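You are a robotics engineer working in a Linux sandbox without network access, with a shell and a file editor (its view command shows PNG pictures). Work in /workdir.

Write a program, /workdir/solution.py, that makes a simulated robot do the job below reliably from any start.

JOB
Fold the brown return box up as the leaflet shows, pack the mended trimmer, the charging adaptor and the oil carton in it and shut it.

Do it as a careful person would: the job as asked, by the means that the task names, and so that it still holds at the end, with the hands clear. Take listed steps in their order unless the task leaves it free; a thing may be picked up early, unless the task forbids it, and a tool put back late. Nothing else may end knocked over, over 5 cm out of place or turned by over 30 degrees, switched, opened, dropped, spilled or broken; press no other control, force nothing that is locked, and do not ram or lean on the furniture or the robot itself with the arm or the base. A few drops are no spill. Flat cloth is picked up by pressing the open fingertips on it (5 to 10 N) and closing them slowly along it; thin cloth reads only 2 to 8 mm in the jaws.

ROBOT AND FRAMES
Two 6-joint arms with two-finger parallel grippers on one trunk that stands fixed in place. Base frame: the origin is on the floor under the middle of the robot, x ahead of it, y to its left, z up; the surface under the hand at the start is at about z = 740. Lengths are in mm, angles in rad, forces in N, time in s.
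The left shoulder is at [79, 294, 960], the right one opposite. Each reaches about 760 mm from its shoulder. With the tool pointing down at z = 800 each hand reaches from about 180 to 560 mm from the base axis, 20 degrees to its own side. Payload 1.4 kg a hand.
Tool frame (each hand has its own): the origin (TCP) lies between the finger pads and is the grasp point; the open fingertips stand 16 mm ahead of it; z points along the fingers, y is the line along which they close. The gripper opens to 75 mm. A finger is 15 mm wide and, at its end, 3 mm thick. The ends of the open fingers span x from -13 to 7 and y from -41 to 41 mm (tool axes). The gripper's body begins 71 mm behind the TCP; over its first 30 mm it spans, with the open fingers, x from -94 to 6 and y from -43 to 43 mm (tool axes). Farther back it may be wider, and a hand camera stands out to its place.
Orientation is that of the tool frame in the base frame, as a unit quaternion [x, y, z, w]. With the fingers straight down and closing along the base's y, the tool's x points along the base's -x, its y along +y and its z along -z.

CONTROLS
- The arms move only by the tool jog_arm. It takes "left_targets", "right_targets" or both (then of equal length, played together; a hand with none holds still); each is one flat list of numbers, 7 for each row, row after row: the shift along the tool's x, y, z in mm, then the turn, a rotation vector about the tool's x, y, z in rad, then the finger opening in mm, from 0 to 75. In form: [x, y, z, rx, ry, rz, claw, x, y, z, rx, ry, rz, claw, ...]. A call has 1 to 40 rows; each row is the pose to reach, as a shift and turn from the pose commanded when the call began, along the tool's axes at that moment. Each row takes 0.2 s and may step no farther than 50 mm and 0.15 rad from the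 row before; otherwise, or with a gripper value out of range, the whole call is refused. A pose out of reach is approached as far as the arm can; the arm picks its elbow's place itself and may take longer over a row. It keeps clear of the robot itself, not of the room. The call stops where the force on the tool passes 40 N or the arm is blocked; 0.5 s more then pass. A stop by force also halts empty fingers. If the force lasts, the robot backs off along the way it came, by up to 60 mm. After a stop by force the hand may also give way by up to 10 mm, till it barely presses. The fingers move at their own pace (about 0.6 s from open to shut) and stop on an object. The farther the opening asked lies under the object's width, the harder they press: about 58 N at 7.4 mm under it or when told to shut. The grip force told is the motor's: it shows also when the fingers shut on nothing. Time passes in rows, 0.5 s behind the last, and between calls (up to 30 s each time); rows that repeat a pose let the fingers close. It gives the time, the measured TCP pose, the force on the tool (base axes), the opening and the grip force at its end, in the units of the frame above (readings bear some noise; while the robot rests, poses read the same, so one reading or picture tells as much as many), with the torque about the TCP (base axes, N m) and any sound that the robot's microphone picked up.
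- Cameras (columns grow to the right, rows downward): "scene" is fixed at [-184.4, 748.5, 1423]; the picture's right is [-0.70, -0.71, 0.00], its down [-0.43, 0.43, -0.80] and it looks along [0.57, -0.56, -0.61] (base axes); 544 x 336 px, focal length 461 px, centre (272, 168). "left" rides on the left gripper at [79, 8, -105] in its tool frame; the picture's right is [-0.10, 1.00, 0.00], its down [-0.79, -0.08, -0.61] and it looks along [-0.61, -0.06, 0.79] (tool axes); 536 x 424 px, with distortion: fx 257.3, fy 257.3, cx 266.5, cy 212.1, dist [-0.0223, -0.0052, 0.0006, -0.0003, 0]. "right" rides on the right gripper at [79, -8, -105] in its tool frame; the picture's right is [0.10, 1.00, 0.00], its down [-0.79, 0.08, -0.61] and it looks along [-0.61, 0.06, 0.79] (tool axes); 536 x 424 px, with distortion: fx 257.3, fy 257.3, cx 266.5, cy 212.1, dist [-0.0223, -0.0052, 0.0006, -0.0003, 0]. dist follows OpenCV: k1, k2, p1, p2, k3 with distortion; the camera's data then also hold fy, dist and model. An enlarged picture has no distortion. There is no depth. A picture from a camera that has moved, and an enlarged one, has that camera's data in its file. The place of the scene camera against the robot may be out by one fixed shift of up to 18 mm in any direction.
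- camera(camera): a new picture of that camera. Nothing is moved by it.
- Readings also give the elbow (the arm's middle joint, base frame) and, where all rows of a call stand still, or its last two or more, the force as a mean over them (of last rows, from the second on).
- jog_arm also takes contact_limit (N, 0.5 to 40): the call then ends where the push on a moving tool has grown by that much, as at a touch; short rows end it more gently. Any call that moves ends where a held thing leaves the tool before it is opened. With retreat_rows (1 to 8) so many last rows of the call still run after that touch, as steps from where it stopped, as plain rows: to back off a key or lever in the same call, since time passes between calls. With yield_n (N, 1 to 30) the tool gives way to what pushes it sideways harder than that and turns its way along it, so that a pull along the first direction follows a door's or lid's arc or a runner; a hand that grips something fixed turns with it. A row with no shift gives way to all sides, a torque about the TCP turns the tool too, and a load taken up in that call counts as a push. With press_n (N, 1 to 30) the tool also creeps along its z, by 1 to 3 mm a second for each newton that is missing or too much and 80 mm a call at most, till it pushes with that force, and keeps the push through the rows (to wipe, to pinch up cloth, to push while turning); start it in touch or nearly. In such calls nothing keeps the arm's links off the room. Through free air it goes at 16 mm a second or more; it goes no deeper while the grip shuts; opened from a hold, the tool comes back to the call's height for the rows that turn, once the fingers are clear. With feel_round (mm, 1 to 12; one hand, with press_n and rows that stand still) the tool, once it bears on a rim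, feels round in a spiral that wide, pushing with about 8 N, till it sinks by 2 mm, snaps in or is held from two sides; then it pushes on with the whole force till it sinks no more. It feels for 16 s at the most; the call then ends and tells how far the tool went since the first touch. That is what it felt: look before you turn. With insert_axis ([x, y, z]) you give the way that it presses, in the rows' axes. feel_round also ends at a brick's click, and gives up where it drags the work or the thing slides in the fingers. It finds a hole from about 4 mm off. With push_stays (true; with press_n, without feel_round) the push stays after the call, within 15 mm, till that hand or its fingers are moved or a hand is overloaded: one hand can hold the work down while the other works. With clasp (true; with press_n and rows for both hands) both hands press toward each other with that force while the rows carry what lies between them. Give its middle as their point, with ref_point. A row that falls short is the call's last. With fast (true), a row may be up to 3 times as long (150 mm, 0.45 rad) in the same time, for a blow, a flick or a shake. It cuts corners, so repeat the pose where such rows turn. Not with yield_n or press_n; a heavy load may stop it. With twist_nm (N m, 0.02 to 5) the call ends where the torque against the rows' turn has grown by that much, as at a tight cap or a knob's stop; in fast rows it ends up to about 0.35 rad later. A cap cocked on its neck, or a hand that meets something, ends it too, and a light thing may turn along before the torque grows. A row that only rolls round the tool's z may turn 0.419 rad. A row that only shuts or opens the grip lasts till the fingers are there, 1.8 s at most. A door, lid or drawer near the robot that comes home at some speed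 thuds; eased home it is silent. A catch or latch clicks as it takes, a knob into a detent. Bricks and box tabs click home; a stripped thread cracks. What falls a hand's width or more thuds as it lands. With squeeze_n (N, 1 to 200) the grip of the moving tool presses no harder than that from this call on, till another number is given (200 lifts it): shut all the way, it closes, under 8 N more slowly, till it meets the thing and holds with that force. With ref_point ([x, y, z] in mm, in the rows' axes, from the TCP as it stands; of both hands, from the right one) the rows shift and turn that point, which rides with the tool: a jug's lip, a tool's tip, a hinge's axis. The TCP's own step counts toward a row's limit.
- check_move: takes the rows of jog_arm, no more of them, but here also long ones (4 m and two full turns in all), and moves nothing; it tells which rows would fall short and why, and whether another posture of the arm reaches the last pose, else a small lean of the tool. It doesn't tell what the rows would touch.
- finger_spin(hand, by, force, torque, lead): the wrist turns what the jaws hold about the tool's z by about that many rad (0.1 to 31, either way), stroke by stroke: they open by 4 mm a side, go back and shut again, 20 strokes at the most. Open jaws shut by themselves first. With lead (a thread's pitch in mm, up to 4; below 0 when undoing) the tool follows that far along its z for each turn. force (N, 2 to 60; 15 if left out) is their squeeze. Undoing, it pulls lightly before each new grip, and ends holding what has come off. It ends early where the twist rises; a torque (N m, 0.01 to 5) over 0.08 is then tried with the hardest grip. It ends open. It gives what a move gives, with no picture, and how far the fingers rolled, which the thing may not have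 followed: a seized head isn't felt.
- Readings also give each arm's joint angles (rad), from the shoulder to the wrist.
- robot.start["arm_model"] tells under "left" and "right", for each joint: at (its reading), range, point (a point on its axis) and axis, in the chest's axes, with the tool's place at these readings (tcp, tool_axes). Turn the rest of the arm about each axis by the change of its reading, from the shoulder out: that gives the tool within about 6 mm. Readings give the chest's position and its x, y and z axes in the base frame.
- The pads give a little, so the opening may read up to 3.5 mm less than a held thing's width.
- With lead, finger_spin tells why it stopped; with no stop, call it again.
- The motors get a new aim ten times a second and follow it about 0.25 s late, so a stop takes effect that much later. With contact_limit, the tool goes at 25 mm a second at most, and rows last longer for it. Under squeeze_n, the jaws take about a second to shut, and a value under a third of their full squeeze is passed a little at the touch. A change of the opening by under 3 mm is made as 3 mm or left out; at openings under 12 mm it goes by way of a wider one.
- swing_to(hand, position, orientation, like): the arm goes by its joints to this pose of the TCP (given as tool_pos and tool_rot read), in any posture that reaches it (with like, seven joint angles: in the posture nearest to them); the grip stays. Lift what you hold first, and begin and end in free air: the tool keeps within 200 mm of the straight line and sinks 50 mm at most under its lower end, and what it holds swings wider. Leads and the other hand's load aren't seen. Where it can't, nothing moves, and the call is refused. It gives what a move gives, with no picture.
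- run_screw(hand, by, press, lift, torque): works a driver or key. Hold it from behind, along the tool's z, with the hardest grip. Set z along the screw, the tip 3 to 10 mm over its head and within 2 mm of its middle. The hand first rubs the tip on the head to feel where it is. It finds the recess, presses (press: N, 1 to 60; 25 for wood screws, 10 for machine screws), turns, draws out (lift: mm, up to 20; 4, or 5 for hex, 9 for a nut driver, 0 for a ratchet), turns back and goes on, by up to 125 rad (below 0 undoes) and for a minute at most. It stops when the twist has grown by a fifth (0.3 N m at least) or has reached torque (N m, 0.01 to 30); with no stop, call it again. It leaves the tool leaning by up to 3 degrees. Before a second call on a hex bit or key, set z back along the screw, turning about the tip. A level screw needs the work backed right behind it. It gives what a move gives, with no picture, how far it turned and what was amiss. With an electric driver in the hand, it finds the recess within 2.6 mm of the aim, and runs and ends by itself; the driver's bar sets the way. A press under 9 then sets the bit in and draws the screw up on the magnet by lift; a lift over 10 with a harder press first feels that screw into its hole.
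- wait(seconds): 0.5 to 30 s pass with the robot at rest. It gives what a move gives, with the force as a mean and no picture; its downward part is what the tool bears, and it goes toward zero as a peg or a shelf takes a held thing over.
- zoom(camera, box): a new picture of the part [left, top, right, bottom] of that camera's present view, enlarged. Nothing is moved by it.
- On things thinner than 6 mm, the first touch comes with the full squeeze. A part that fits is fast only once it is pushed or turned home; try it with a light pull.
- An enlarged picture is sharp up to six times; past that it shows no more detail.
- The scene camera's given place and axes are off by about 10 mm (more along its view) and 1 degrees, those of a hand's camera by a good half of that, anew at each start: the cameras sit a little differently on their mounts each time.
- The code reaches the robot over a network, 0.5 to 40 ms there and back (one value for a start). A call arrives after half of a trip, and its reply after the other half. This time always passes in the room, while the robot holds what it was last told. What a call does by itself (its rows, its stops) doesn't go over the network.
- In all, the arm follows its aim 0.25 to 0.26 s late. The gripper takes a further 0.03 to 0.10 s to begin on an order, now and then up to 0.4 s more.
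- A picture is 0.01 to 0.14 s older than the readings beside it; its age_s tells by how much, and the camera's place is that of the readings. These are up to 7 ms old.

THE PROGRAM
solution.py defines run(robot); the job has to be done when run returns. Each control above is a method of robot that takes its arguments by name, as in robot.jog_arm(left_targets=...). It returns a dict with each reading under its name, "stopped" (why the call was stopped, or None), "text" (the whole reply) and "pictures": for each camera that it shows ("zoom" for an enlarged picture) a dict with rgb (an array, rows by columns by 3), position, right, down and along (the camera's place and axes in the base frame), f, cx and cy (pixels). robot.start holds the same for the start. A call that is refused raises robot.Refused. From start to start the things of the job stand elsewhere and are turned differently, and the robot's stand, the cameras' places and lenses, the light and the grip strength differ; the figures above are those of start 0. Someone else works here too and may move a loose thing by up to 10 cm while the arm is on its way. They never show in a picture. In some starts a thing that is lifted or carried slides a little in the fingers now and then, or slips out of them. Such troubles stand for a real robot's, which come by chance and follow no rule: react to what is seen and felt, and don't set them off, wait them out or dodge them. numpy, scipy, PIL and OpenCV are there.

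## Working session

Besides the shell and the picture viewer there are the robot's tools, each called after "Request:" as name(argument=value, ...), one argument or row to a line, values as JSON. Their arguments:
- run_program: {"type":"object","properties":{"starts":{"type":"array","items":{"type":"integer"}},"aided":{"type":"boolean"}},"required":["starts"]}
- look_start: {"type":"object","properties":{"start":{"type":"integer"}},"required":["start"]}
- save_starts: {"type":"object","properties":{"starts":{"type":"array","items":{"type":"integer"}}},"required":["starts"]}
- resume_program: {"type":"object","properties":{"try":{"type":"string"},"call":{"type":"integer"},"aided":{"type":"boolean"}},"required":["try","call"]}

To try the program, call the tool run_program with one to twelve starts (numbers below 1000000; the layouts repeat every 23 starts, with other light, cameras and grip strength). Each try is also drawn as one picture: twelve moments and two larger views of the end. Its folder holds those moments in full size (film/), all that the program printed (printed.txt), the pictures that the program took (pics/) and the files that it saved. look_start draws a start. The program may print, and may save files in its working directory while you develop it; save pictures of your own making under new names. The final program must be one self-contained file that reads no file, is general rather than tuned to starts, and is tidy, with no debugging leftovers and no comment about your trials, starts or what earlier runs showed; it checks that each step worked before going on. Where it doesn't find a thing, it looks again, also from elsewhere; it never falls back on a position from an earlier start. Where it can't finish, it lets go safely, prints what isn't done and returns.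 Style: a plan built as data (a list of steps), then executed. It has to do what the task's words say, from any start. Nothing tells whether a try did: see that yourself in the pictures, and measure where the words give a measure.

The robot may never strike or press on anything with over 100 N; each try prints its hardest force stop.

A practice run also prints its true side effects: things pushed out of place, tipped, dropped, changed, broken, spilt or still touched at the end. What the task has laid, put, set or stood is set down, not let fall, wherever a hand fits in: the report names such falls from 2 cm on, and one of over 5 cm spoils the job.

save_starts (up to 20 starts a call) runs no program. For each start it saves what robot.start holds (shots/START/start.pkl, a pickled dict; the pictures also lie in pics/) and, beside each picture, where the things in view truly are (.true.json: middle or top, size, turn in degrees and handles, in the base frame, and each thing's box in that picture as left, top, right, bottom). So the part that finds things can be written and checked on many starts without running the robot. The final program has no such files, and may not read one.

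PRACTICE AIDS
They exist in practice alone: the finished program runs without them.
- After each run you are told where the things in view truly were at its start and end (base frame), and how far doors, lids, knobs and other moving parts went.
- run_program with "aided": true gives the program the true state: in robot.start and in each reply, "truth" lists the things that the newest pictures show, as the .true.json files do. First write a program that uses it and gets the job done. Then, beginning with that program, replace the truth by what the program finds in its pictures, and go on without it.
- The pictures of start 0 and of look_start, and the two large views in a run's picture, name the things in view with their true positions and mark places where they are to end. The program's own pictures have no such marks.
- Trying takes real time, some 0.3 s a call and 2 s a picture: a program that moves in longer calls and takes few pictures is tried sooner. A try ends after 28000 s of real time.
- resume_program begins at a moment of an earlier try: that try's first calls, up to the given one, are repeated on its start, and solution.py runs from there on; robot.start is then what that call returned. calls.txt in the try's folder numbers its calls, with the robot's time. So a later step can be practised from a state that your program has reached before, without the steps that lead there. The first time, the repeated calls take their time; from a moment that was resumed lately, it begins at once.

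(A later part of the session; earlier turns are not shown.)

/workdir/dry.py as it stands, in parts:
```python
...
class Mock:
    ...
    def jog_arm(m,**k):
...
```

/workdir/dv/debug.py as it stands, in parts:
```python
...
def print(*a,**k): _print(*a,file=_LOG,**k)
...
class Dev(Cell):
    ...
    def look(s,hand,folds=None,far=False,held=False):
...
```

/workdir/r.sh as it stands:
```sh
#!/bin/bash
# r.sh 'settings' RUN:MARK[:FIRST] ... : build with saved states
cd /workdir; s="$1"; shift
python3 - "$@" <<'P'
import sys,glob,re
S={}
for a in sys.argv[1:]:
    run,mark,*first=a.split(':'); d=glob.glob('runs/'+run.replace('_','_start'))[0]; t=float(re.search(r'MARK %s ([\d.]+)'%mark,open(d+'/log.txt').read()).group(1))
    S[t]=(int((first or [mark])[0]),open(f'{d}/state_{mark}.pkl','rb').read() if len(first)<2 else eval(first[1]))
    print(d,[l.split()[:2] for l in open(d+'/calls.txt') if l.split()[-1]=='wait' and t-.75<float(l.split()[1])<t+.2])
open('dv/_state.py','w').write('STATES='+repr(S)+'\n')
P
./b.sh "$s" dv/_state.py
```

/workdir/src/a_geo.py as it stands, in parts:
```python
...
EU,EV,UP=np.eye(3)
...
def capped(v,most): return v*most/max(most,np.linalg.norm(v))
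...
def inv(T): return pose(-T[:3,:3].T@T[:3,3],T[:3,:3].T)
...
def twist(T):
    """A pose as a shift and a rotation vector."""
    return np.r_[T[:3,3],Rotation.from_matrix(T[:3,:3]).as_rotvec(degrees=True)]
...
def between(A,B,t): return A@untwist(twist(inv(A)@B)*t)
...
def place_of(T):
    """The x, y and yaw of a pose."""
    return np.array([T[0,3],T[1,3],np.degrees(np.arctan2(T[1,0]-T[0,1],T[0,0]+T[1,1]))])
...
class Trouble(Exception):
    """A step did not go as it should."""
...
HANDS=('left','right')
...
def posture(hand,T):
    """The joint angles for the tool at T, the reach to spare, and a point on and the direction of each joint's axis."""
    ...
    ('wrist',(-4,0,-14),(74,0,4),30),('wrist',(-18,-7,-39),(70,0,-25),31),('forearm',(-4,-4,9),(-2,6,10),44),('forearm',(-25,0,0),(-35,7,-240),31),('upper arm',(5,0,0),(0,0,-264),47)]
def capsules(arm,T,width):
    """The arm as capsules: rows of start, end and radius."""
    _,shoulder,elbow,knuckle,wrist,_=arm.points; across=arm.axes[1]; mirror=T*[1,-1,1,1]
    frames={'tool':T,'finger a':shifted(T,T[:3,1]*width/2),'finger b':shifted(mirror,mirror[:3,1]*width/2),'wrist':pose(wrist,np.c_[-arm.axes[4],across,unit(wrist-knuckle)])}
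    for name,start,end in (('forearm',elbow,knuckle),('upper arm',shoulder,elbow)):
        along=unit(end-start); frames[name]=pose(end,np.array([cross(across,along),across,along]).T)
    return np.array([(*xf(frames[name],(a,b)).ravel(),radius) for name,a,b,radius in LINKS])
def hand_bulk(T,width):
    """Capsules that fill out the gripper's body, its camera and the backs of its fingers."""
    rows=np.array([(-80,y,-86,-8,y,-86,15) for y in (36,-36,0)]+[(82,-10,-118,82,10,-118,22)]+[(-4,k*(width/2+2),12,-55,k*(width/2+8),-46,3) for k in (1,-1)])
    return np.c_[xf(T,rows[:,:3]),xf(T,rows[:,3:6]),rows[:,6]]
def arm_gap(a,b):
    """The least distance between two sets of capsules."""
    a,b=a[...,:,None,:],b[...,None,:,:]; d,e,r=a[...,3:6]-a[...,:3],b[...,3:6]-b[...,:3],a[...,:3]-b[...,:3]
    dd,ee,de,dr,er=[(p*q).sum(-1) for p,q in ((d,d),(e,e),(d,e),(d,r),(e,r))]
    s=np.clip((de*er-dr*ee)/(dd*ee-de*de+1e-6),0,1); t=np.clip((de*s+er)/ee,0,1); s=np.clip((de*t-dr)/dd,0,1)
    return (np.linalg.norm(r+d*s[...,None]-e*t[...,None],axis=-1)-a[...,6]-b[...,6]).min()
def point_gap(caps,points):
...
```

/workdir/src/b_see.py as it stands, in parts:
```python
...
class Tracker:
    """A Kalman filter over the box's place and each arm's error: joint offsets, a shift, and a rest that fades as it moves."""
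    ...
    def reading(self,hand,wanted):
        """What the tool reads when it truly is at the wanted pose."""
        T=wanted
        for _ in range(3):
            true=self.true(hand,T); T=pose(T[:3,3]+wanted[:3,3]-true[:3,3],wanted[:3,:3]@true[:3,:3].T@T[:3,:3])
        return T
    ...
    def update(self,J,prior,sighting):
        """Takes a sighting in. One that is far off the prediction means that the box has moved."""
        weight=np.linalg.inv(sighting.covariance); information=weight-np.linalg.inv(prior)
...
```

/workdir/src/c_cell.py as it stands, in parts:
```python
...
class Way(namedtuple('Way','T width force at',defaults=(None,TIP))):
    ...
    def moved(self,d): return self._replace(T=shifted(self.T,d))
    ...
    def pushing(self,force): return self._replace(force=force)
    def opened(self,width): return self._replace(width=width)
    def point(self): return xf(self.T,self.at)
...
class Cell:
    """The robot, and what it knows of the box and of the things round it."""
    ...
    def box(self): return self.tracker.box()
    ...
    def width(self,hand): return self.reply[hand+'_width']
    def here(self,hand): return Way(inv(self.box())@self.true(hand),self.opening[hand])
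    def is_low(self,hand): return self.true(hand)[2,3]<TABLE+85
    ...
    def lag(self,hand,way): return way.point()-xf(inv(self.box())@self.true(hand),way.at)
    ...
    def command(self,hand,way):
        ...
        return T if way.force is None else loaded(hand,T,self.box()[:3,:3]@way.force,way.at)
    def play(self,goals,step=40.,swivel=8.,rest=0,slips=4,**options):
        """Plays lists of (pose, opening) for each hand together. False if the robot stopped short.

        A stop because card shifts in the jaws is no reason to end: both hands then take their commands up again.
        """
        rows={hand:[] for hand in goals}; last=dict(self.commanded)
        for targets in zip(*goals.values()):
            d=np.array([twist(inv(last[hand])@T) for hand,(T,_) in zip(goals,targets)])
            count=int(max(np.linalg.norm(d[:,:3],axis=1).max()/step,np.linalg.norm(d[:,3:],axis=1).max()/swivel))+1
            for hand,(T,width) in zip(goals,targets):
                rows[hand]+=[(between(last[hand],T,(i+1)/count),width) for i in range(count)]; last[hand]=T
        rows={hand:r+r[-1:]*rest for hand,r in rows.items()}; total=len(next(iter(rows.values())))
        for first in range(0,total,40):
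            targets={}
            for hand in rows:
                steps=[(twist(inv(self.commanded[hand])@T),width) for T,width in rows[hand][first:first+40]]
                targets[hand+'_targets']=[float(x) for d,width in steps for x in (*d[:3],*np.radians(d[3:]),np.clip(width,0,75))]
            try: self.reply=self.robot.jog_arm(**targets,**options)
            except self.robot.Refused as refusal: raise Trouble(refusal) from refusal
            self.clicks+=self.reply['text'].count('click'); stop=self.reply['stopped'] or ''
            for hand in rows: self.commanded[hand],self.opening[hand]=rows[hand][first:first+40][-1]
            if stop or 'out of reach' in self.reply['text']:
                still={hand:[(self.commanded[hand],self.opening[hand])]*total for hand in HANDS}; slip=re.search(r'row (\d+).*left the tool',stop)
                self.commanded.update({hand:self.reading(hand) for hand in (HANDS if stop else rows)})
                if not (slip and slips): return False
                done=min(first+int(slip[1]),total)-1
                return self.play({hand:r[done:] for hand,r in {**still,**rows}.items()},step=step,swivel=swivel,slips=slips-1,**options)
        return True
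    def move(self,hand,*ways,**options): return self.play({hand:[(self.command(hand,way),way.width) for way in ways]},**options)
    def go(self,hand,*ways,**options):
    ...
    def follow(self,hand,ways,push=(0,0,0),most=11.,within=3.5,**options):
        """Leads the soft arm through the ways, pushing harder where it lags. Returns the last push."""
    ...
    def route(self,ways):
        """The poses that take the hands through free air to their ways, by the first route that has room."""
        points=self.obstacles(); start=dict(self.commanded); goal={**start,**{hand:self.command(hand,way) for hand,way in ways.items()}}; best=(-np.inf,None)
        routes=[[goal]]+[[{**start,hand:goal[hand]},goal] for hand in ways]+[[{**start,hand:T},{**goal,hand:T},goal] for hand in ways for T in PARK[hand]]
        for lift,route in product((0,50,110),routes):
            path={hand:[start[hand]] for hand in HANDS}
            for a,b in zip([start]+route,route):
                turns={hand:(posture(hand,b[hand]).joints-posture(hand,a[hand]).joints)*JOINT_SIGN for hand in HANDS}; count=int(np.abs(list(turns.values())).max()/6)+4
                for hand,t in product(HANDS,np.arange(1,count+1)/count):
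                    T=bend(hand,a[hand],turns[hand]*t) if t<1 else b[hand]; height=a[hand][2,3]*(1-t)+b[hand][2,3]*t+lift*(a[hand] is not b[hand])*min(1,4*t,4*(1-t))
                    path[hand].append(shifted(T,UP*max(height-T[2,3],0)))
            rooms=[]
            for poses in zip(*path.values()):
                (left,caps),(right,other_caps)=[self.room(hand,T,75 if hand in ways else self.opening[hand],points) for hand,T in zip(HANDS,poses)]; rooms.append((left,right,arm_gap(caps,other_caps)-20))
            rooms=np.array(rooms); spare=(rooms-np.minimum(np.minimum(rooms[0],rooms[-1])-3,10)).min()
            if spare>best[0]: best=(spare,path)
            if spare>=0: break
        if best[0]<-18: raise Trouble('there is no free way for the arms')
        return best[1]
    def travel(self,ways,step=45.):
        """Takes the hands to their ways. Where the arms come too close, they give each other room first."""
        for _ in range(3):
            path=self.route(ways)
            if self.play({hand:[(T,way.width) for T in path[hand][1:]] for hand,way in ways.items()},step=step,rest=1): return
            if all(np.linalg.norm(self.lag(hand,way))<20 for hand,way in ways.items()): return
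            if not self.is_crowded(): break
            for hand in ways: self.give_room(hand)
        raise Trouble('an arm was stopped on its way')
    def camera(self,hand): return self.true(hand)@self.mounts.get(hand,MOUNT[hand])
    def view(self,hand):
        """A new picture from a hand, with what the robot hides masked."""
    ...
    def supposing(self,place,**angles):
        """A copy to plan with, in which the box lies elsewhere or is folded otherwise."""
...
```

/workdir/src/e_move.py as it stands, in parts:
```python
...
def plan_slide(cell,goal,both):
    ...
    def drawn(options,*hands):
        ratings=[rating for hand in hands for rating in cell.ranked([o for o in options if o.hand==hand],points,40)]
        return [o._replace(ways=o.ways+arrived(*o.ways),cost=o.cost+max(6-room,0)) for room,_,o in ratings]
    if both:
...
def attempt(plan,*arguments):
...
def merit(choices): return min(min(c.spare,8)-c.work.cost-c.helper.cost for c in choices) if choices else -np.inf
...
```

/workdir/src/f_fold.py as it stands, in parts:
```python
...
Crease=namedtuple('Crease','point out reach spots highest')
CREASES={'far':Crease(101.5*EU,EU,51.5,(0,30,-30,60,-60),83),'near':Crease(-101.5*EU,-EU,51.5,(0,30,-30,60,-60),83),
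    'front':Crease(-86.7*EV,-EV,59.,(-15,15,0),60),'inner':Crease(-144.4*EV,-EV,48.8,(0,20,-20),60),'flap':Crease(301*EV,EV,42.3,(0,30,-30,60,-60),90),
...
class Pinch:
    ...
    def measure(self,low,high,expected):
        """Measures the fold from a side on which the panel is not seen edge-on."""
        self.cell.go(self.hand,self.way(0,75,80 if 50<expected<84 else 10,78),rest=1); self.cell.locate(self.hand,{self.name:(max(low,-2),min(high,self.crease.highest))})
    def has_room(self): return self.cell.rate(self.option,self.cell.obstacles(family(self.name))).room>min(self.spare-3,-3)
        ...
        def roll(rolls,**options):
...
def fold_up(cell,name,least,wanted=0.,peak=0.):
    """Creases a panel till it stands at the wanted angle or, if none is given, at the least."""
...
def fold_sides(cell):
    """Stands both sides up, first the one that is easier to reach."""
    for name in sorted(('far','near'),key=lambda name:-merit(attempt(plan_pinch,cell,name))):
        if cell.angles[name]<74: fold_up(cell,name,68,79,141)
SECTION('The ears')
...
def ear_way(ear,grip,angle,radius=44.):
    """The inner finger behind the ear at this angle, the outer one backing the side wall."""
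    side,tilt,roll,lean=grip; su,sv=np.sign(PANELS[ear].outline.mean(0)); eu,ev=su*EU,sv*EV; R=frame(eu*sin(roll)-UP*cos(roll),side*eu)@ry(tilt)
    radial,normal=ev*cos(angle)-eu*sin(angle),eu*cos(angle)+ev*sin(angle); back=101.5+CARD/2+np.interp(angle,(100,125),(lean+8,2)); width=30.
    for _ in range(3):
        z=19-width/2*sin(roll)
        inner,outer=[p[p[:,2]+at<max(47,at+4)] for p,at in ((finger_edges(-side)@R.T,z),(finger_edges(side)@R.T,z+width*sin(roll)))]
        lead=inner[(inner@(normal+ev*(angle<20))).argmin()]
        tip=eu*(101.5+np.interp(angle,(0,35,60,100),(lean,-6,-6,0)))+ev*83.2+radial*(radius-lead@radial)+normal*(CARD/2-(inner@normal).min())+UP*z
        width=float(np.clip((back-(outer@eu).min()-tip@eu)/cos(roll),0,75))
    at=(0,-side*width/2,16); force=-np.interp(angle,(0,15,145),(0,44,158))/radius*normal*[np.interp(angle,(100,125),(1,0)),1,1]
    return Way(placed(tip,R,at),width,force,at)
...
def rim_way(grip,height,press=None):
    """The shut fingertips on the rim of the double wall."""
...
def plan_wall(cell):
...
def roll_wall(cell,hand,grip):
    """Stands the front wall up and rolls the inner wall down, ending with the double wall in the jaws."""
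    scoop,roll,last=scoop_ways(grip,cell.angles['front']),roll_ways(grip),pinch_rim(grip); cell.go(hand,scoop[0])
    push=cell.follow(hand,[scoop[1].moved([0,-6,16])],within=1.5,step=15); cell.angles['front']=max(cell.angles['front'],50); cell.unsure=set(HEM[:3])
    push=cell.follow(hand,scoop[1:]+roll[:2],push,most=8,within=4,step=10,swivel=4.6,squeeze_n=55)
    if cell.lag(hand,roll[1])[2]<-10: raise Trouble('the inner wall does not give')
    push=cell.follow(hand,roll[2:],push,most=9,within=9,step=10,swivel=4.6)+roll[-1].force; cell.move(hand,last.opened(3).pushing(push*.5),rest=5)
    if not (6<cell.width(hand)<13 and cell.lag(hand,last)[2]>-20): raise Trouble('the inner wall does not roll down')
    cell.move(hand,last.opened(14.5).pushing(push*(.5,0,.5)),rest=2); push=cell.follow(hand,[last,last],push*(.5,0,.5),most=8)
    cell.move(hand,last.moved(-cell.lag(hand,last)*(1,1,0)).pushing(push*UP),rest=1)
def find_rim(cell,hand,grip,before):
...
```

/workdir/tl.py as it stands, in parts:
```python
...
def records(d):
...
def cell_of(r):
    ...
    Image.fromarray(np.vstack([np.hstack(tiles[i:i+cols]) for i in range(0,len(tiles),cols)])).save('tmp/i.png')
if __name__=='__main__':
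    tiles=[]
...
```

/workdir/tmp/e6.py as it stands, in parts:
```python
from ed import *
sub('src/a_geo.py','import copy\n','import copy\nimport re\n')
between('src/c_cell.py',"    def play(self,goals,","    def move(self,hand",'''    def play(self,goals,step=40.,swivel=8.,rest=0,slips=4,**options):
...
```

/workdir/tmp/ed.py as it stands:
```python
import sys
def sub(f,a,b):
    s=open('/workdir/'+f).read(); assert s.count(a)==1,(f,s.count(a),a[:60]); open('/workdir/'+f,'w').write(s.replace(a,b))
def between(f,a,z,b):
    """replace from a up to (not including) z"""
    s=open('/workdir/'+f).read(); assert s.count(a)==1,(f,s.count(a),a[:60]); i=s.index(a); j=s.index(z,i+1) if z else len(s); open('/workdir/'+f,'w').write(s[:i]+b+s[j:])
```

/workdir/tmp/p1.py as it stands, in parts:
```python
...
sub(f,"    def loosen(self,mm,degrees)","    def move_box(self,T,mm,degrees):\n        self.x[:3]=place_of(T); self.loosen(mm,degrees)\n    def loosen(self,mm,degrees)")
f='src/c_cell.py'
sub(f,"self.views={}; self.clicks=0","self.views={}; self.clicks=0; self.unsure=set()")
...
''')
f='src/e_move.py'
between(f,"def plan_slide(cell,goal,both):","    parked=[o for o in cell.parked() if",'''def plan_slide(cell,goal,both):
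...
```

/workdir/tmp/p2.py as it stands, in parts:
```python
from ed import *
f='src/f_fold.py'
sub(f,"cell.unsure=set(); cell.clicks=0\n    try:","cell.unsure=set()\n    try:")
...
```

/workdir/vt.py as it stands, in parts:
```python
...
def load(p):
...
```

```bash
cd /workdir; d=$(ls -dt runs/*/ | head -1); echo $d; sed -E 's/\.( |\])/\1/g; s/ +/ /g' $d/log.txt | cut -c1-170
```

```text
runs/075_start28/
MARK 8 644.6 fold the front wall up and over the ears [0s]
 plan [399 184 7] r[-55,1,24|(0,60),30,0]9 r[-55,1,24|80,45,0]13
 #2 lock_front_wall r front 21 inner 90(88) 
 > r [ -55 -170 69] lag [ 0 -2 -1] P None w75/75 box [ 3 -5] z0 
 > r [ -55 -152 24] lag [3 2 1] P [0 0 0] w75/75 box [ 3 -5] z0 
 > r [ -55 -152 24] lag [ 0 0 -1] P [ 0 0 -1] w75/75 box [ 3 -5] z0 
 > r [ -55 -146 8] lag [-0 1 -2] P [ 0 0 -1] w75/75 box [ 3 -5] z0 
 > r [ -55 -133 12] lag [-2 0 -2] P [ 1 1 -1] w75/75 box [ 3 -5] z0 
 > r [ -55 -126 21] lag [0 5 7] P [ 1 1 -2] w75/75 box [ 3 -5] z0 
 > r [ -55 -126 21] lag [1 2 3] P [-0 1 0] w75/75 box [ 3 -5] z0 front=26
 > r [ -55 -126 21] lag [1 2 3] P [-0 1 1] w75/75 box [ 3 -5] z0 
 > r [ -55 -116 28] lag [1 6 4] P [-1 1 2] w75/75 box [ 3 -5] z0 front=36
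 > r [ -55 -116 28] lag [1 3 3] P [-1 1 2] w75/75 box [ 3 -5] z0 front=39
 > r [ -55 -116 28] lag [1 2 2] P [-0 2 2] w75/75 box [ 3 -5] z0 
 > r [ -55 -107 30] lag [1 4 1] P [-0 2 2] w75/75 box [ 3 -5] z0 front=47
 > r [ -55 -107 30] lag [1 3 1] P [0 3 1] w75/75 box [ 3 -5] z0 
 > r [ -55 -100 32] lag [0 7 4] P [1 4 0] w75/75 box [ 3 -5] z0 front=50
 > r [ -55 -100 32] lag [0 6 4] P [ 1 5 -0] w75/75 box [ 3 -5] z0 
 > r [ -55 -100 32] lag [1 5 3] P [1 6 0] w75/75 box [ 3 -5] z0 front=52
 > r [-55 -93 34] lag [0 1 0] P [1 6 0] w75/75 box [ 3 -5] z0 front=72
 > r [-55 -92 35] lag [ 1 -5 -3] P [1 6 0] w62/62 box [ 3 -5] z0 inner=84 front=86 ffe=97
 > r [-55 -92 35] lag [ 1 -4 -3] P [ 1 6 -0] w62/62 box [ 3 -5] z0 
 > r [-55 -92 35] lag [ 1 -4 -3] P [ 1 5 -0] w62/62 box [ 3 -5] z0 
 > r [-55 -45 60] lag [ 1 -4 -8] P [ 1 5 -1] w52/51 box [ 3 -4] z0 nfe=96 inner=81 front=92 ffe=104
 > r [-55 -45 60] lag [ 1 -4 -7] P [ 2 6 -2] w52/51 box [ 3 -4] z0 
 > r [-55 -45 60] lag [ 1 -4 -7] P [ 3 6 -4] w52/51 box [ 3 -4] z0 
 > r [-55 -45 49] lag [ -1 -4 -14] P [ 3 6 -6] w46/47 box [ 3 -4] z0 nfe=98 top=4 far=76 ffe=106
 > r [-55 -45 49] lag [ -1 -4 -12] P [ 3 5 -7] w47/47 box [ 3 -4] z0 
 > r [-55 -45 49] lag [ -1 -4 -11] P [ 3 5 -8] w47/47 box [ 3 -4] z0 inner=82
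Trouble while trying to fold the front wall up and over the ears: the inner wall does not give.
GAVE UP
MARK 9 696.8 end [63s]
```

```bash
cd /workdir; cat > tmp/p4.py <<'E'
from ed import *
f='src/f_fold.py'
sub(f,"scoop[1:]+roll[:2],push,most=8","scoop[1:]+roll[:1],push,most=8")
sub(f,"    if cell.lag(hand,roll[1])[2]<-10: raise Trouble('the inner wall does not give')\n","")
sub(f,"cell.follow(hand,roll[2:],push,most=9,within=9,","cell.follow(hand,roll[1:],push,most=17,within=7,")
E
PYTHONPATH=tmp python3 tmp/p4.py; cat > rl.sh <<'E'
#!/bin/bash
d=$(ls -dt /workdir/runs/*/ | head -1); echo $d; sed -E 's/\.( |\])/\1/g; s/ +/ /g' $d/log.txt | cut -c1-170 | tail -n +${1:-1}
E
chmod +x rl.sh; ./r.sh "TRACE=('roll_wall','press_tabs'); LAST=8; LIMIT=900
def perform(c,step,tries=1,_p=perform): return _p(c,step,tries)" 074_28:8
```

```text
runs/074_start28 [['353', '643.6']]
```

Request:
resume_program(
  try="074_start28",
  call=353,
  aided=true,
)

```text
start 28: the program ran to its end; ended at 775 s after 166 calls; force stops 0; side effects: none; picture: runs/076_start28/film.png
truly, at the start (base frame, mm): brown return box middle [380.0, 27.0, 741.0], turned 4.0 degrees; mended trimmer middle [527.0, -190.0, 752.0], turned -167.0 degrees; brown return box inside top [380.0, 29.0, 743.0], turned 4.0 degrees; charging adaptor middle [296.0, -235.0, 752.0], turned -32.0 degrees; oil carton middle [384.0, -363.0, 752.0], turned 89.0 degrees; brown return box left side middle [253.0, 19.0, 741.0], turned to 0.0 degrees (shut 90.0, open 0.0); brown return box left front ear middle [261.0, -94.0, 741.0], turned to -0.0 degrees (shut 90.0, open 0.0); brown return box front wall middle [388.0, -85.0, 741.0], turned to -0.0 degrees (shut 90.0, open 0.0);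 brown return box wall top middle [390.0, -113.0, 741.0], turned to -0.0 degrees (shut 90.0, open 0.0); brown return box left back ear middle [245.0, 130.0, 741.0], turned to 0.0 degrees (shut 90.0, open 0.0); brown return box inner wall middle [392.0, -142.0, 741.0], turned to -0.0 degrees (shut 90.0, open 0.0); brown return box back wall middle [372.0, 139.0, 741.0], turned to -0.0 degrees (shut 90.0, open 0.0); brown return box right side middle [507.0, 36.0, 741.0], turned to 0.0 degrees (shut 90.0, open 0.0); brown return box right front ear middle [514.0, -76.0, 741.0], turned to -0.0 degrees (shut 90.0, open 0.0); brown return box left lid wing middle [248.0, 241.0, 741.0], turned to 0.0 degrees (shut 90.0, open 0.0); brown return box right back ear middle [499.0, 148.0, 741.0], turned to 0.0 degrees (shut 90.0, open 0.0)
truly, at the end (base frame, mm): brown return box middle [410.0, 183.0, 742.0], turned 8.0 degrees; mended trimmer middle [527.0, -190.0, 752.0], turned -167.0 degrees; brown return box inside top [410.0, 185.0, 743.0], turned 8.0 degrees; charging adaptor middle [296.0, -235.0, 752.0], turned -32.0 degrees; oil carton middle [384.0, -363.0, 752.0], turned 89.0 degrees; brown return box left lid wing middle [263.0, 387.0, 742.0], turned to 0.2 degrees (shut 90.0, open 0.0); brown return box lid middle [380.0, 400.0, 741.0], turned to 0.0 degrees (shut 90.0, open 0.0); brown return box lid flap middle [365.0, 502.0, 742.0], turned to 0.2 degrees (shut 90.0, open 0.0); brown return box left back ear middle [325.0, 258.0, 768.0], turned to 83.7 degrees (shut 90.0, open 0.0); brown return box back wall middle [394.0, 294.0, 742.0], turned to -0.0 degrees (shut 90.0, open 0.0); brown return box right back ear middle [471.0, 278.0, 768.0], turned to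 84.0 degrees (shut 90.0, open 0.0); brown return box right lid wing middle [495.0, 419.0, 742.0], turned to 0.9 degrees (shut 90.0, open 0.0); brown return box left side middle [309.0, 169.0, 767.0], turned to 88.8 degrees (shut 90.0, open 0.0); brown return box right side middle [511.0, 197.0, 767.0], turned to 88.8 degrees (shut 90.0, open 0.0); brown return box left front ear middle [349.0, 90.0, 768.0], turned to 89.6 degrees (shut 90.0, open 0.0); brown return box wall top middle [421.0, 100.0, 793.0], turned to 77.6 degrees (shut 90.0, open 0.0)
truly, parts that move: brown return box left side turns from 90 (shut) to 0 (open) degrees: 0 at the start, 0 to 88.8 on the way, 88.8 at the end; brown return box left front ear turns from 90 (shut) to 0 (open) degrees: -0 at the start, -0 to 99.8 on the way, 89.6 at the end; brown return box front wall turns from 90 (shut) to 0 (open) degrees: -0 at the start, -0 to 92.3 on the way, 89.6 at the end; brown return box wall top turns from 90 (shut) to 0 (open) degrees: -0 at the start, -3.3 to 79.4 on the way, 77.6 at the end; brown return box left back ear turns from 90 (shut) to 0 (open) degrees: 0 at the start, 0 to 83.9 on the way, 83.7 at the end; brown return box inner wall turns from 90 (shut) to 0 (open) degrees: -0 at the start, -0 to 126.9 on the way, 101.4 at the end; brown return box back wall turns from 90 (shut) to 0 (open) degrees: -0 at the start, -0.8 to 0.3 on the way, -0 at the end; brown return box right side turns from 90 (shut) to 0 (open) degrees: 0 at the start, 0 to 88.8 on the way, 88.8 at the end
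```

```bash
cd /workdir; ./rl.sh 20
```

```text
/workdir/runs/076_start28/
 > r [-55 -93 34] lag [ 0 -0 -1] P [ 1 7 -1] w75/75 box [ 3 -5] z0 front=76
 > r [-55 -92 35] lag [ 0 -4 -3] P [ 1 7 -1] w62/62 box [ 3 -5] z0 inner=85 front=85 ffe=96
 > r [-55 -92 35] lag [ 0 -4 -3] P [ 1 6 -1] w62/62 box [ 3 -5] z0 
 > r [-55 -92 35] lag [ 0 -4 -3] P [ 1 6 -1] w62/62 box [ 3 -5] z0 
 > r [-55 -45 60] lag [-0 -4 -7] P [ 1 5 -1] w52/51 box [ 3 -5] z0 nfe=97 inner=81 front=92 ffe=105
 > r [-55 -45 60] lag [-0 -4 -6] P [ 2 6 -2] w52/51 box [ 3 -5] z0 
 > r [-55 -45 60] lag [-0 -4 -6] P [ 2 6 -3] w52/51 box [ 3 -5] z0 
 > r [-55 -45 49] lag [ -1 -4 -13] P [ 3 6 -6] w46/47 box [ 3 -5] z0 nfe=99 top=5 far=76 ffe=107
 > r [-55 -45 49] lag [ -1 -4 -12] P [ 4 8 -10] w47/47 box [ 3 -5] z0 
 > r [-55 -45 49] lag [ -2 -4 -10] P [ 5 9 -13] w47/47 box [ 3 -5] z0 inner=83
 > r [-55 -49 39] lag [ -2 -6 -18] P [ 6 10 -17] w43/41 box [ 3 -4] z0 inner=85 near=78 far=78
 > r [-55 -49 39] lag [ -1 -6 -17] P [ 6 9 -17] w43/41 box [ 3 -4] z0 
 > r [-55 -49 39] lag [ -2 -5 -16] P [ 6 9 -18] w42/41 box [ 3 -4] z0 inner=87
 > r [-55 -54 30] lag [ -2 -8 -23] P [ 6 9 -20] w39/35 box [ 3 -4] z0 inner=92 top=2 far=80
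 > r [-55 -54 30] lag [ -1 -7 -22] P [ 5 8 -21] w38/35 box [ 3 -4] z0 
 > r [-55 -54 30] lag [ -1 -6 -21] P [ 5 7 -21] w38/35 box [ 3 -4] z0 inner=95 near=80
 > r [-55 -62 23] lag [ -2 -8 -24] P [ 5 7 -21] w33/26 box [ 3 -4] z0 inner=100 top=-1 far=82
 > r [-55 -62 23] lag [ -2 -7 -24] P [ 5 6 -21] w32/26 box [ 3 -4] z0 inner=101
 > r [-55 -62 23] lag [ -1 -6 -23] P [ 5 6 -22] w31/26 box [ 3 -4] z0 inner=103 far=84
 > r [-55 -71 19] lag [ -1 -8 -25] P [ 5 5 -22] w25/17 box [ 3 -4] z0 nfe=95 top=-3 inner=111 near=82 far=86 ffe=104
 > r [-55 -71 19] lag [ -5 -5 -18] P [ 5 5 -22] w19/17 box [ 3 -4] z0 nfe=90 top=14 inner=127 near=85 ffe=90
 > r [-55 -71 19] lag [ -5 -5 -12] P [ 5 5 -22] w18/17 box [ 3 -4] z0 top=26
 > r [-55 -78 20] lag [ -8 -3 -10] P [ 2 2 -11] w8/3 box [ 3 -4] z0 top=53 inner=124 near=87 far=87
 > r [-55 -78 20] lag [-7 -3 3] P [ 2 0 -11] w15/14 box [ 3 -4] z0 inner=123 top=46
 > r [-55 -78 20] lag [-4 1 12] P [ 2 0 -11] w9/10 box [ 4 -5] z0 top=56
 > r [-55 -78 20] lag [-1 1 12] P [ 0 -1 -7] w9/10 box [ 4 -5] z0 top=58
 > r [-55 -78 20] lag [ 2 1 12] P [-1 -2 -3] w10/10 box [ 4 -5] z0 inner=121
 > r [-55 -78 20] lag [ 2 1 10] P [-2 -2 0] w10/10 box [ 3 -5] z0 
 > r [-55 -78 20] lag [ 3 -1 4] P [-2 -3 3] w10/10 box [ 4 -2] z0 
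 > r [-55 -78 20] lag [ 3 -0 3] P [-2 -3 4] w10/10 box [ 4 -2] z0 
 > r [-58 -78 20] lag [-1 -4 1] P [-0 -0 4] w10/10 box [ 4 -2] z0 
 STOP travel t722 row 28 (row 28: the arm would meet the other arm; short by 4.0 mm and 0.0 rad)
 > l [ 80 -80 100] lag [-2 2 0] P None w0/0 box [ 1 -2] z2 
 > l [ 80 -80 66] lag [-3 3 -1] P [0 0 0] w0/0 box [ 1 -2] z2 
 > l [ 80 -80 66] lag [-0 2 1] P [-0 0 -0] w0/0 box [ 1 -2] z2 
 > l [ 80 -80 66] lag [1 0 2] P [-0 0 0] w0/0 box [ 1 -2] z2 
 > l [ 80 -80 57] lag [ 1 -1 1] P [-0 1 -6] w0/0 box [ 1 -2] z3 
 > l [ 80 -80 56] lag [ 1 -3 1] P [ -0 1 -12] w0/0 box [ 1 -2] z3 
 > l [ 80 -80 55] lag [ 1 -3 1] P [ -0 1 -17] w0/0 box [ 1 -2] z3 
 > l [ 80 -80 55] lag [ 2 -3 2] P [ -0 1 -22] w0/0 box [ 1 -2] z1 inner=118 top=60
 STOP press_tabs t742 row 2 (row 2: the arm would meet the other arm; short by 6.0 mm and 0.017 rad)
 > l [ 80 -80 54] lag [ 3 -3 2] P [ -0 1 -26] w0/0 box [ 1 -2] z1 
 STOP press_tabs t743 row 1 (row 1: the arm would meet the other arm; short by 5.0 mm and 0.017 rad)
 > l [ 80 -80 54] lag [ 3 -3 1] P [ -0 1 -29] w0/0 box [ 1 -2] z1 top=62
 STOP press_tabs t744 row 1 (row 1: the arm would meet the other arm; short by 5.0 mm and 0.017 rad)
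 > l [ 80 -80 54] lag [ 3 -3 1] P [ -0 1 -32] w0/0 box [ 1 -2] z1 inner=117
 STOP press_tabs t745 row 1 (row 1: the arm would meet the other arm; short by 4.0 mm and 0.017 rad)
 > l [ 80 -80 53] lag [ 3 -3 1] P [ -0 1 -35] w0/0 box [ 1 -2] z1 
 > l [ 77 -77 62] lag [-0 -1 9] P None w0/0 box [ 1 -2] z1 
 > l [ 80 -76 66] lag [ 2 0 13] P [0 0 0] w0/0 box [ 1 -2] z1 
 > l [ 80 -76 66] lag [ 2 0 13] P [0 1 3] w0/0 box [ 1 -2] z1 
 > l [ 80 -76 66] lag [ 2 0 12] P [0 1 7] w0/0 box [ 1 -2] z1 
 STOP press_tabs t752 row 12 (row 12: the arm would meet the other arm; short by 5.0 mm and 0.017 rad)
 > l [ 80 -76 57] lag [ 2 -2 6] P [ 0 2 -6] w0/0 box [ 1 -2] z1 inner=110 top=70
 STOP press_tabs t752 row 1 (row 1: the arm would meet the other arm; short by 4.0 mm and 0.017 rad)
 > l [ 80 -76 56] lag [ 2 -2 5] P [ 0 2 -12] w0/0 box [ 1 -2] z1 inner=107 top=72
 STOP press_tabs t753 row 1 (row 1: the arm would meet the other arm; short by 5.0 mm and 0.017 rad)
 > l [ 80 -76 55] lag [ 2 -2 5] P [ 0 2 -17] w0/0 box [ 1 -2] z1 inner=106 top=74
 STOP press_tabs t754 row 1 (row 1: the arm would meet the other arm; short by 4.0 mm and 0.017 rad)
 > l [ 80 -76 55] lag [ 2 -2 5] P [ 0 2 -22] w0/0 box [ 1 -2] z1 top=76
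 STOP press_tabs t755 row 1 (row 1: the arm would meet the other arm; short by 5.0 mm and 0.017 rad)
 > l [ 80 -76 54] lag [ 2 -2 4] P [ 0 2 -26] w0/0 box [ 1 -2] z1 inner=103 top=78
 STOP press_tabs t755 row 1 (row 1: the arm would meet the other arm; short by 5.0 mm and 0.017 rad) heard: click, click
 > l [ 80 -76 54] lag [ 2 -2 4] P [ 0 2 -29] w0/0 box [ 1 -2] z1 inner=101 top=79
 > l [ 78 -74 62] lag [-0 0 11] P None w0/0 box [ 1 -2] z1 
 > l [ 80 -80 120] lag [ 25 -27 60] P None w74/75 box [ 2 -2] z1 front=90
 > l [ 80 -11 150] lag [ 15 -30 78] P None w75/75 box [ 2 -1] z1 
 #76 lock_front_wall l front 89 
MARK 9 772.7 end [164s]
```

```bash
cd /workdir; cat > tmp/w16.py <<'E'
import sys; sys.path.insert(0,'.')
from tl import *
def pairs(c,get):
    caps={h:capsules(posture(h,get(h)),get(h),c.width(h)) for h in HANDS}
    G=np.array([[arm_gap(a[None],b[None]) for b in caps['right']] for a in caps['left']]); i,j=np.unravel_index(G.argmin(),G.shape); return '%.0f(%d,%d)'%(G.min(),i,j),G.min()
for d in sorted(glob.glob('runs/07[2346]_start*')):
    out=[]
    for r in records(d):
        if 'hand' not in r: continue
        c=Cell.__new__(Cell); s=copy.deepcopy(r['state']); c.tracker=Tracker(); c.tracker.__dict__.update(s.pop('tracker')); c.__dict__.update(s)
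        a,g=pairs(c,lambda h:c.commanded[h])
        if g<38: out.append('#%d %s cmd %s read %s true %s'%(r['pic'],r['who'][:9],a,pairs(c,c.reading)[0],pairs(c,c.true)[0]))
    print(d[5:],' | '.join(out[:7]))
E
python3 tmp/w16.py; grep -n "would meet" runs/076_start28/printed.txt | head -3; ls runs/076_start28; grep -n "pairs\|gap" tmp/*.py | grep -i "check_move\|fit" | head
```

```text
072_start1 
072_start10 
072_start17 #71 lock_fron cmd 36(7,8) read 41(7,8) true 34(7,8)
072_start7 
073_start10 #42 fold_ear cmd 23(7,7) read 20(7,7) true 16(7,7) | #48 fold_ear cmd 32(7,4) read 30(7,2) true 39(7,4) | #72 attempt cmd 21(7,8) read 21(7,8) true 12(7,8) | #73 attempt cmd 22(7,8) read 22(7,8) true 13(7,8) | #74 attempt cmd 21(7,8) read 21(7,8) true 12(7,8) | #75 attempt cmd 21(7,8) read 21(7,8) true 12(7,8)
073_start12 #92 lock_fron cmd -3(3,4) read -5(3,4) true 3(3,4)
073_start2 
073_start7 #38 fold_ear cmd 18(7,7) read 14(7,7) true 15(7,7) | #82 lock_fron cmd 35(2,4) read 41(2,4) true 38(0,2) | #83 lock_fron cmd 0(5,4) read 0(5,4) true -1(3,4) | #167 lift_lid cmd -1(7,11) read -9(7,10) true 3(7,10)
074_start28 #35 fold_ear cmd -1(7,7) read -0(7,7) true 15(7,7) | #68 find_rim cmd 28(2,2) read 33(0,2) true 27(0,2)
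074_start33 #46 fold_ear cmd 18(7,7) read 19(7,7) true 19(7,7)
074_start35 #46 fold_ear cmd 31(7,7) read 31(7,7) true 36(7,7)
074_start43 #49 fold_ear cmd 15(7,7) read 17(7,7) true 20(7,7) | #58 fold_ear cmd 38(5,3) read 39(5,3) true 43(5,3) | #75 find_rim cmd 30(0,2) read 29(0,2) true 33(0,2)
076_start28 #50 find_rim cmd 33(0,2) read 39(0,2) true 37(0,2)
calls.txt
film
film.png
log.txt
looks.pkl
pics
printed.txt
solution.py
state_8.pkl
state_9.pkl
```

```bash
cd /workdir; cat > tmp/w17.py <<'E'
import sys; sys.path.insert(0,'.')
from tl import *
def pairs(TL,wl,TR,wr):
    A,B=capsules(posture('left',TL),TL,wl),capsules(posture('right',TR),TR,wr)
    G=np.array([[arm_gap(a[None],b[None]) for b in B] for a in A]); o=np.argsort(G.ravel())[:3]; s=' '.join('%.0f(%d,%d)'%(G.ravel()[k],*np.unravel_index(k,G.shape)) for k in o)
    A,B=np.r_[A,hand_bulk(TL,wl)],np.r_[B,hand_bulk(TR,wr)]; G=np.array([[arm_gap(a[None],b[None]) for b in B] for a in A]); k=G.argmin()
    return s+' bulk %.0f(%d,%d)'%(G.min(),*np.unravel_index(k,G.shape))
for run,rim in (('076_28',(80,45,0)),('074_28',(80,45,0)),('074_33',(80,45,0)),('074_35',(80,45,0)),('074_43',(80,45,0))):
    r=[r for r in records('runs/'+run.replace('_','_start')) if r['who']=='find_rim'][-1]; c=cell_of(r); TR=c.commanded['right']; print(run,'R',c.here('right').point(),(TR-c.reading('right'))[:3,3])
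    print('  look',pairs(c.reading('left'),75,TR,10)); c.look('left')
    for f in (0,12,22,26,32): print('  ',f,pairs(c.command('left',rim_way(rim,57.5-f*.12,f)),0,TR,10))
E
python3 tmp/w17.py; ls tmp/*.py *.py | tr '\n' ' '
```

```text
076_28 R [-52.6 -80.5  23.8] [ 7.   8.1 16.3]
  look 35(0,2) 42(2,2) 45(2,4) bulk 35(0,2)
   0 23(4,2) 39(7,5) 46(12,9) bulk 9(16,5)
   12 14(7,5) 32(12,9) 32(7,3) bulk -1(16,5)
   22 22(12,9) 24(11,9) 31(11,8) bulk 15(16,3)
   26 18(12,9) 20(11,9) 25(11,8) bulk 18(12,9)
   32 13(12,9) 15(11,9) 17(11,8) bulk 13(12,9)
074_28 R [-37.9 -80.5  28.8] [ 6.   9.9 17.5]
  look 25(2,2) 31(0,2) 39(0,3) bulk 25(2,2)
   0 27(4,2) 30(7,5) 34(12,9) bulk 1(16,5)
   12 17(7,5) 18(12,9) 30(7,3) bulk 5(16,5)
   22 6(12,9) 21(12,8) 25(11,9) bulk 6(12,9)
   26 1(12,9) 16(12,8) 21(11,9) bulk 1(12,9)
   32 -6(12,9) 8(12,8) 14(11,9) bulk -6(12,9)
074_33 R [-47.  -80.5  20.5] [-10.   -9.9 -12.1]
  look 43(0,2) 46(4,8) 51(2,8) bulk 43(0,2)
   0 36(4,4) 43(4,2) 55(2,2) bulk 36(4,4)
   12 24(7,5) 35(4,2) 36(4,4) bulk 10(16,5)
   22 16(7,3) 16(7,5) 43(11,9) bulk -12(16,3)
   26 16(7,3) 28(7,5) 37(11,9) bulk -3(16,3)
   32 30(7,3) 30(11,9) 36(12,9) bulk 14(16,3)
074_35 R [-38.1 -80.5  21.4] [-15.4 -21.  -24.8]
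  look 43(4,8) 45(0,2) 45(2,8) bulk 43(4,8)
   0 42(4,4) 53(4,2) 58(2,2) bulk 42(4,4)
   12 27(4,4) 34(4,2) 35(7,5) bulk 11(16,14)
   22 5(7,5) 21(7,3) 41(4,4) bulk -10(16,3)
   26 9(7,3) 11(7,5) 41(7,2) bulk -20(16,3)
   32 11(7,3) 30(7,5) 37(7,2) bulk -5(16,3)
074_43 R [-44.6 -80.5  20.6] [-3.7 -3.  -3. ]
  look 32(4,8) 32(0,2) 37(2,8) bulk 32(4,8)
   0 33(4,4) 35(4,2) 43(2,2) bulk 21(16,14)
   12 10(7,5) 21(4,2) 31(4,4) bulk -13(16,5)
   22 11(7,5) 13(7,3) 30(11,9) bulk -7(16,3)
   26 15(7,3) 22(7,5) 24(11,9) bulk -4(16,3)
   32 15(11,9) 28(7,3) 29(11,8) bulk 9(16,3)
dry.py dv.py fmap.py solution.py t1.py t10.py t11.py t2.py t3.py t4.py t5.py t6.py t7.py t8.py t9.py ti.py tl.py tmp/dbg.py tmp/e1.py tmp/e2.py tmp/e3.py tmp/e4.py tmp/e5.py tmp/e6.py tmp/ed.py tmp/lay.py tmp/p1.py tmp/p2.py tmp/p3.py tmp/p4.py tmp/w1.py tmp/w10.py tmp/w11.py tmp/w12.py tmp/w13.py tmp/w14.py tmp/w15.py tmp/w16.py tmp/w17.py tmp/w2.py tmp/w3.py tmp/w4.py tmp/w5.py tmp/w6.py tmp/w7.py tmp/w8.py tmp/w9.py tools.py ts.py tt.py vt.py 
```

```bash
cd /workdir; grep -rhoi "out of reach.*" runs/*/printed.txt runs/*/log.txt | sed -E 's/[0-9]+(\.[0-9]+)?/N/g' | cut -c1-230 | sort | uniq -c | sort -rn | head -12; grep -rhoi "out of reach.*" runs/0[0-6]*/printed.txt runs/0[0-6]*/log.txt | cut -c1-260 | awk 'length>100' | head -8
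```

```text
     38 out of reach, approached as far as the arm can: row N (row N: the arm would meet the other arm; short by N mm and N rad)
     26 out of reach, approached as far as the arm can: row N (row N: the arm would meet the robot's body; short by N mm and N rad)"]
     22 out of reach, approached as far as the arm can: row N (row N: joint N at its end (N is at the shoulder); short by N mm and N rad)
     16 out of reach, approached as far as the arm can: row N (row N: the arm would mee
      9 out of reach, approached as far as the arm can: row N (row N: the arm would meet
      8 out of reach, approached as far as the arm can: row N (row N: joint N at its end
      6 out of reach, approached as far as the arm can: row N (row N: the arm can't take
      3 out of reach, approached as far as the arm can: row N (row N: the arm would meet the other arm; short by N mm and N rad)']
      2 out of reach, approached as far as the arm can: row N (row N: the arm would me
      1 out of reach, approached as far as the arm can: row N (row N: the arm would m
      1 out of reach, approached as far as the arm can: row N (row N: joint N at its end right hand out of reach, approached as far as the arm can: row N (row N: joint N at its en
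      1 out of reach, approached as far as the arm can', 'right_tool_pos', 'right_tool_rot', 'right_contact_force', 'right_torque', 'right_width', 'right_finger_force', 'right_joint angles', 'right_elbow', "left joints allow a turn about 
out of reach, approached as far as the arm can: row 2 (row 2: joint 4 at its end (1 is at the shoulder); short by 21.0 mm and 0.105 rad)
out of reach, approached as far as the arm can', 'right_tool_pos', 'right_tool_rot', 'right_contact_force', 'right_torque', 'right_width', 'right_finger_force', 'right_joint angles', 'right_elbow', "left joints allow a turn about the tool's z of", "right joint
out of reach, approached as far as the arm can: row 3 (row 3: the arm would meet the other arm; short by 26.0 mm and 0.14 rad)
out of reach, approached as far as the arm can: row 1 (row 1: the arm would meet the other arm; short by 31.0 mm and 0.14 rad)
out of reach, approached as far as the arm can: row 1 (row 1: the arm would meet the other arm; short by 31.0 mm and 0.14 rad)
out of reach, approached as far as the arm can: row 1 (row 1: the arm would meet the other arm; short by 32.0 mm and 0.14 rad)
out of reach, approached as far as the arm can: row 1 (row 1: the arm would meet the other arm; short by 34.0 mm and 0.14 rad)
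out of reach, approached as far as the arm can: row 1 (row 1: the arm would meet the other arm; short by 33.0 mm and 0.14 rad)
```

```bash
cd /workdir; cat > tmp/p5.py <<'E'
from ed import *
f='src/c_cell.py'
between(f,"    def play(self,goals,step=40.","    def move(self,hand,*ways",'''    def rows(self,goals,step,swivel,rest):
        """Cuts lists of (pose, opening) for each hand into rows that are short enough and equal in number."""
        rows={hand:[] for hand in goals}; last=dict(self.commanded)
        for targets in zip(*goals.values()):
            d=np.array([twist(inv(last[hand])@T) for hand,(T,_) in zip(goals,targets)])
            count=int(max(np.linalg.norm(d[:,:3],axis=1).max()/step,np.linalg.norm(d[:,3:],axis=1).max()/swivel))+1
            for hand,(T,width) in zip(goals,targets):
                rows[hand]+=[(between(last[hand],T,(i+1)/count),width) for i in range(count)]; last[hand]=T
        return {hand:r+r[-1:]*rest for hand,r in rows.items()}
    def jog(self,rows,**options):
        """Sends one call and keeps track of where it leaves the commands. False if it ended early."""
        targets={}
        for hand in rows:
            steps=[(twist(inv(self.commanded[hand])@T),width) for T,width in rows[hand]]
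            targets[hand+'_targets']=[float(x) for d,width in steps for x in (*d[:3],*np.radians(d[3:]),np.clip(width,0,75))]
        try: self.reply=self.robot.jog_arm(**targets,**options)
        except self.robot.Refused as refusal: raise Trouble(refusal) from refusal
        self.clicks+=self.reply['text'].count('click'); short=re.search(r'\\(row (\\d+):.*?short by ([\\d.]+)',self.reply['text'])
        for hand in rows:
            poses=[self.commanded[hand]]+[T for T,_ in rows[hand]]; self.commanded[hand],self.opening[hand]=rows[hand][-1]
            if short:
                a,b=poses[int(short[1])-1:][:2]; length=np.linalg.norm((b-a)[:3,3])+1e-6
                self.commanded[hand]=between(a,b,max(1-float(short[2])/length,0)) if length<16 else self.reading(hand)
        if self.reply['stopped']: self.commanded={hand:self.reading(hand) for hand in HANDS}
        return not (short or self.reply['stopped'])
    def play(self,goals,step=40.,swivel=8.,rest=0,slips=4,**options):
        """Plays lists of (pose, opening) for each hand together. False if the robot stopped short.

        A stop because card shifts in the jaws is no reason to end: both hands then take their commands up again.
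        """
        rows=self.rows(goals,step,swivel,rest); total=len(next(iter(rows.values())))
        still={hand:[(self.commanded[hand],self.opening[hand])]*total for hand in HANDS}
        for first in range(0,total,40):
            if self.jog({hand:r[first:first+40] for hand,r in rows.items()},**options): continue
            slip=re.search(r'row (\\d+).*left the tool',self.reply['stopped'] or '')
            if not (slip and slips): return False
            done=min(first+int(slip[1]),total)-1
            return self.play({hand:r[done:] for hand,r in {**still,**rows}.items()},step=step,swivel=swivel,slips=slips-1,**options)
        return True
''')
sub(f,"        for _ in range(3):\n            path=self.route(ways)","        for hand in ways:\n            if not self.is_low(hand) and np.linalg.norm((self.commanded[hand]-self.reading(hand))[:3,3])>35: self.commanded[hand]=self.reading(hand)\n        for _ in range(3):\n            path=self.route(ways)")
f='src/a_geo.py'
sub(f,"def capsules(arm,T,width):","KEEP_OFF=np.array([0,0,0,0,0,0,0,0,6,6,6,8,10])\ndef capsules(arm,T,width):")
sub(f,'''"""The least distance between two sets of capsules."""''','''"""The least distance between the capsules of two arms, less the room that the robot keeps round its larger links."""''')
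sub(f,"-a[...,6]-b[...,6]).min()","-a[...,6]-b[...,6]-KEEP_OFF[:,None]-KEEP_OFF).min()")
sub('src/c_cell.py',"arm_gap(caps,other_caps)-20","arm_gap(caps,other_caps)-16")
f='src/f_fold.py'
sub(f,"cell.follow(hand,roll[1:],push,most=17,","cell.follow(hand,roll[1:],push,most=20,")
sub(f,"push=cell.follow(hand,[last,last],push*(.5,0,.5),most=8)\n    cell.move(hand,last.moved(-cell.lag(hand,last)*(1,1,0)).pushing(push*UP),rest=1)","cell.follow(hand,[last,last],push*(.2,0,.2),most=8)\n    cell.move(hand,last.moved(-cell.lag(hand,last)*(1,1,0)).pushing(-2*UP),rest=1)")
sub(f,"cell.move(hand,last.opened(14.5).pushing(push*(.5,0,.5)),rest=2)","cell.move(hand,last.opened(14.5).pushing(capped(push*(.5,0,.5),7)),rest=2)")
sub(f,"(0,30,-30,60,-60),83),'near'","(0,30,-30,60,-60),94),'near'")
sub(f,"-EU,51.5,(0,30,-30,60,-60),83)","-EU,51.5,(0,30,-30,60,-60),94)")
sub(f,"80 if 50<expected<84 else 10","80 if 50<expected<92 else 10")
sub(f,"if cell.angles[name]<74: fold_up(cell,name,68,79,141)","if cell.angles[name]<78: fold_up(cell,name,68,83,148)")
sub('src/e_move.py',"cost=o.cost+max(6-room,0)) for room,_,o in ratings]","cost=o.cost+max(18-room,0)*.7) for room,_,o in ratings]")
E
PYTHONPATH=tmp python3 tmp/p5.py; cat > tmp/w18.py <<'E'
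import sys; sys.path.insert(0,'.')
from tl import *
def state(run,m):
    c=Cell.__new__(Cell); d=pickle.load(open(f"runs/{run.replace('_','_start')}/state_{m}.pkl",'rb')); c.tracker=Tracker(); c.tracker.__dict__.update(d.pop('tracker')); c.__dict__.update(d); c.views={}; return c
def brief(r): return [(x.work.hand,x.work.grip,x.helper.grip,round(x.spare)) for x in r]
if __name__=='__main__':
  for run in ('074_28','074_33','074_35','074_43'):
    c=state(run,8); t=time.time(); r=plan_wall(c); print(run,place_of(c.box()),brief(r),merit(r),'%.1f'%(time.time()-t))
  for p in ((400,150,7),(420,150,7),(400,120,7),(400,150,15),(400,150,0),(420,120,15),(380,120,7)):
    r=attempt(plan_wall,c.supposing(p)); print(p,r and brief(r),merit(r))
E
python3 tmp/w18.py; python3 tl.py 074_43:14,33 074_35:60,132,134 074_28:55
```

```text
074_28 [399.5 183.7   7.3] [('right', (-55, 1, 29), ((0, 60), 0, 0), 5), ('right', (-55, 1, 29), (80, 45, 0), 9)] 2.0819737582251436 1.0
074_33 [399.1 147.4   6.4] [('right', (-35, 1, 34), ((0, 45), -120, 36), 11), ('right', (-35, 1, 34), (80, 45, 0), 6)] 0.9799999999999995 1.1
074_35 [378.5 147.3   6. ] [('right', (-45, 1, 24), ((0, 60), 30, 0), 5), ('right', (-45, 1, 24), (80, 45, 0), 2)] -0.37214705547687577 2.2
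074_43 [400.1 182.1   5.6] [('right', (-35, 1, 34), ((0, 60), 0, 0), 1), ('right', (-35, 1, 34), (80, 45, 0), 8)] -3.7744656496832745 2.0
(400, 150, 7) [('right', (-45, 1, 29), ((0, 45), -120, 36), 13), ('right', (-45, 1, 29), (80, 45, 0), 3)] 0.2939998246118136
(420, 150, 7) [('right', (-55, 1, 34), ((0, 45), -120, 36), 12), ('right', (-55, 1, 34), (80, 75, 0), 8)] 1.9799999999999995
(400, 120, 7) [('right', (-55, 1, 24), ((0, 45), -120, 36), 12), ('right', (-55, 1, 24), (80, 60, 0), -1)] -1.791081815479629
(400, 150, 15) [('right', (-55, 1, 34), ((0, 45), -120, 36), 11), ('right', (-55, 1, 34), (80, 60, 0), 14)] 1.9799999999999995
(400, 150, 0) [('right', (-45, 1, 29), ((0, 60), 0, 0), 3), ('right', (-45, 1, 29), (80, 60, 0), -2)] -3.773046780729974
(420, 120, 15) [('right', (-55, 1, 24), ((0, 60), 30, 0), 9), ('right', (-55, 1, 24), (80, 75, 0), -2)] -2.189186923547995
(380, 120, 7) [('right', (-45, 1, 24), ((0, 60), 30, 0), 8), ('right', (-45, 1, 24), (80, 60, 0), 0)] -1.5664769529081364
```

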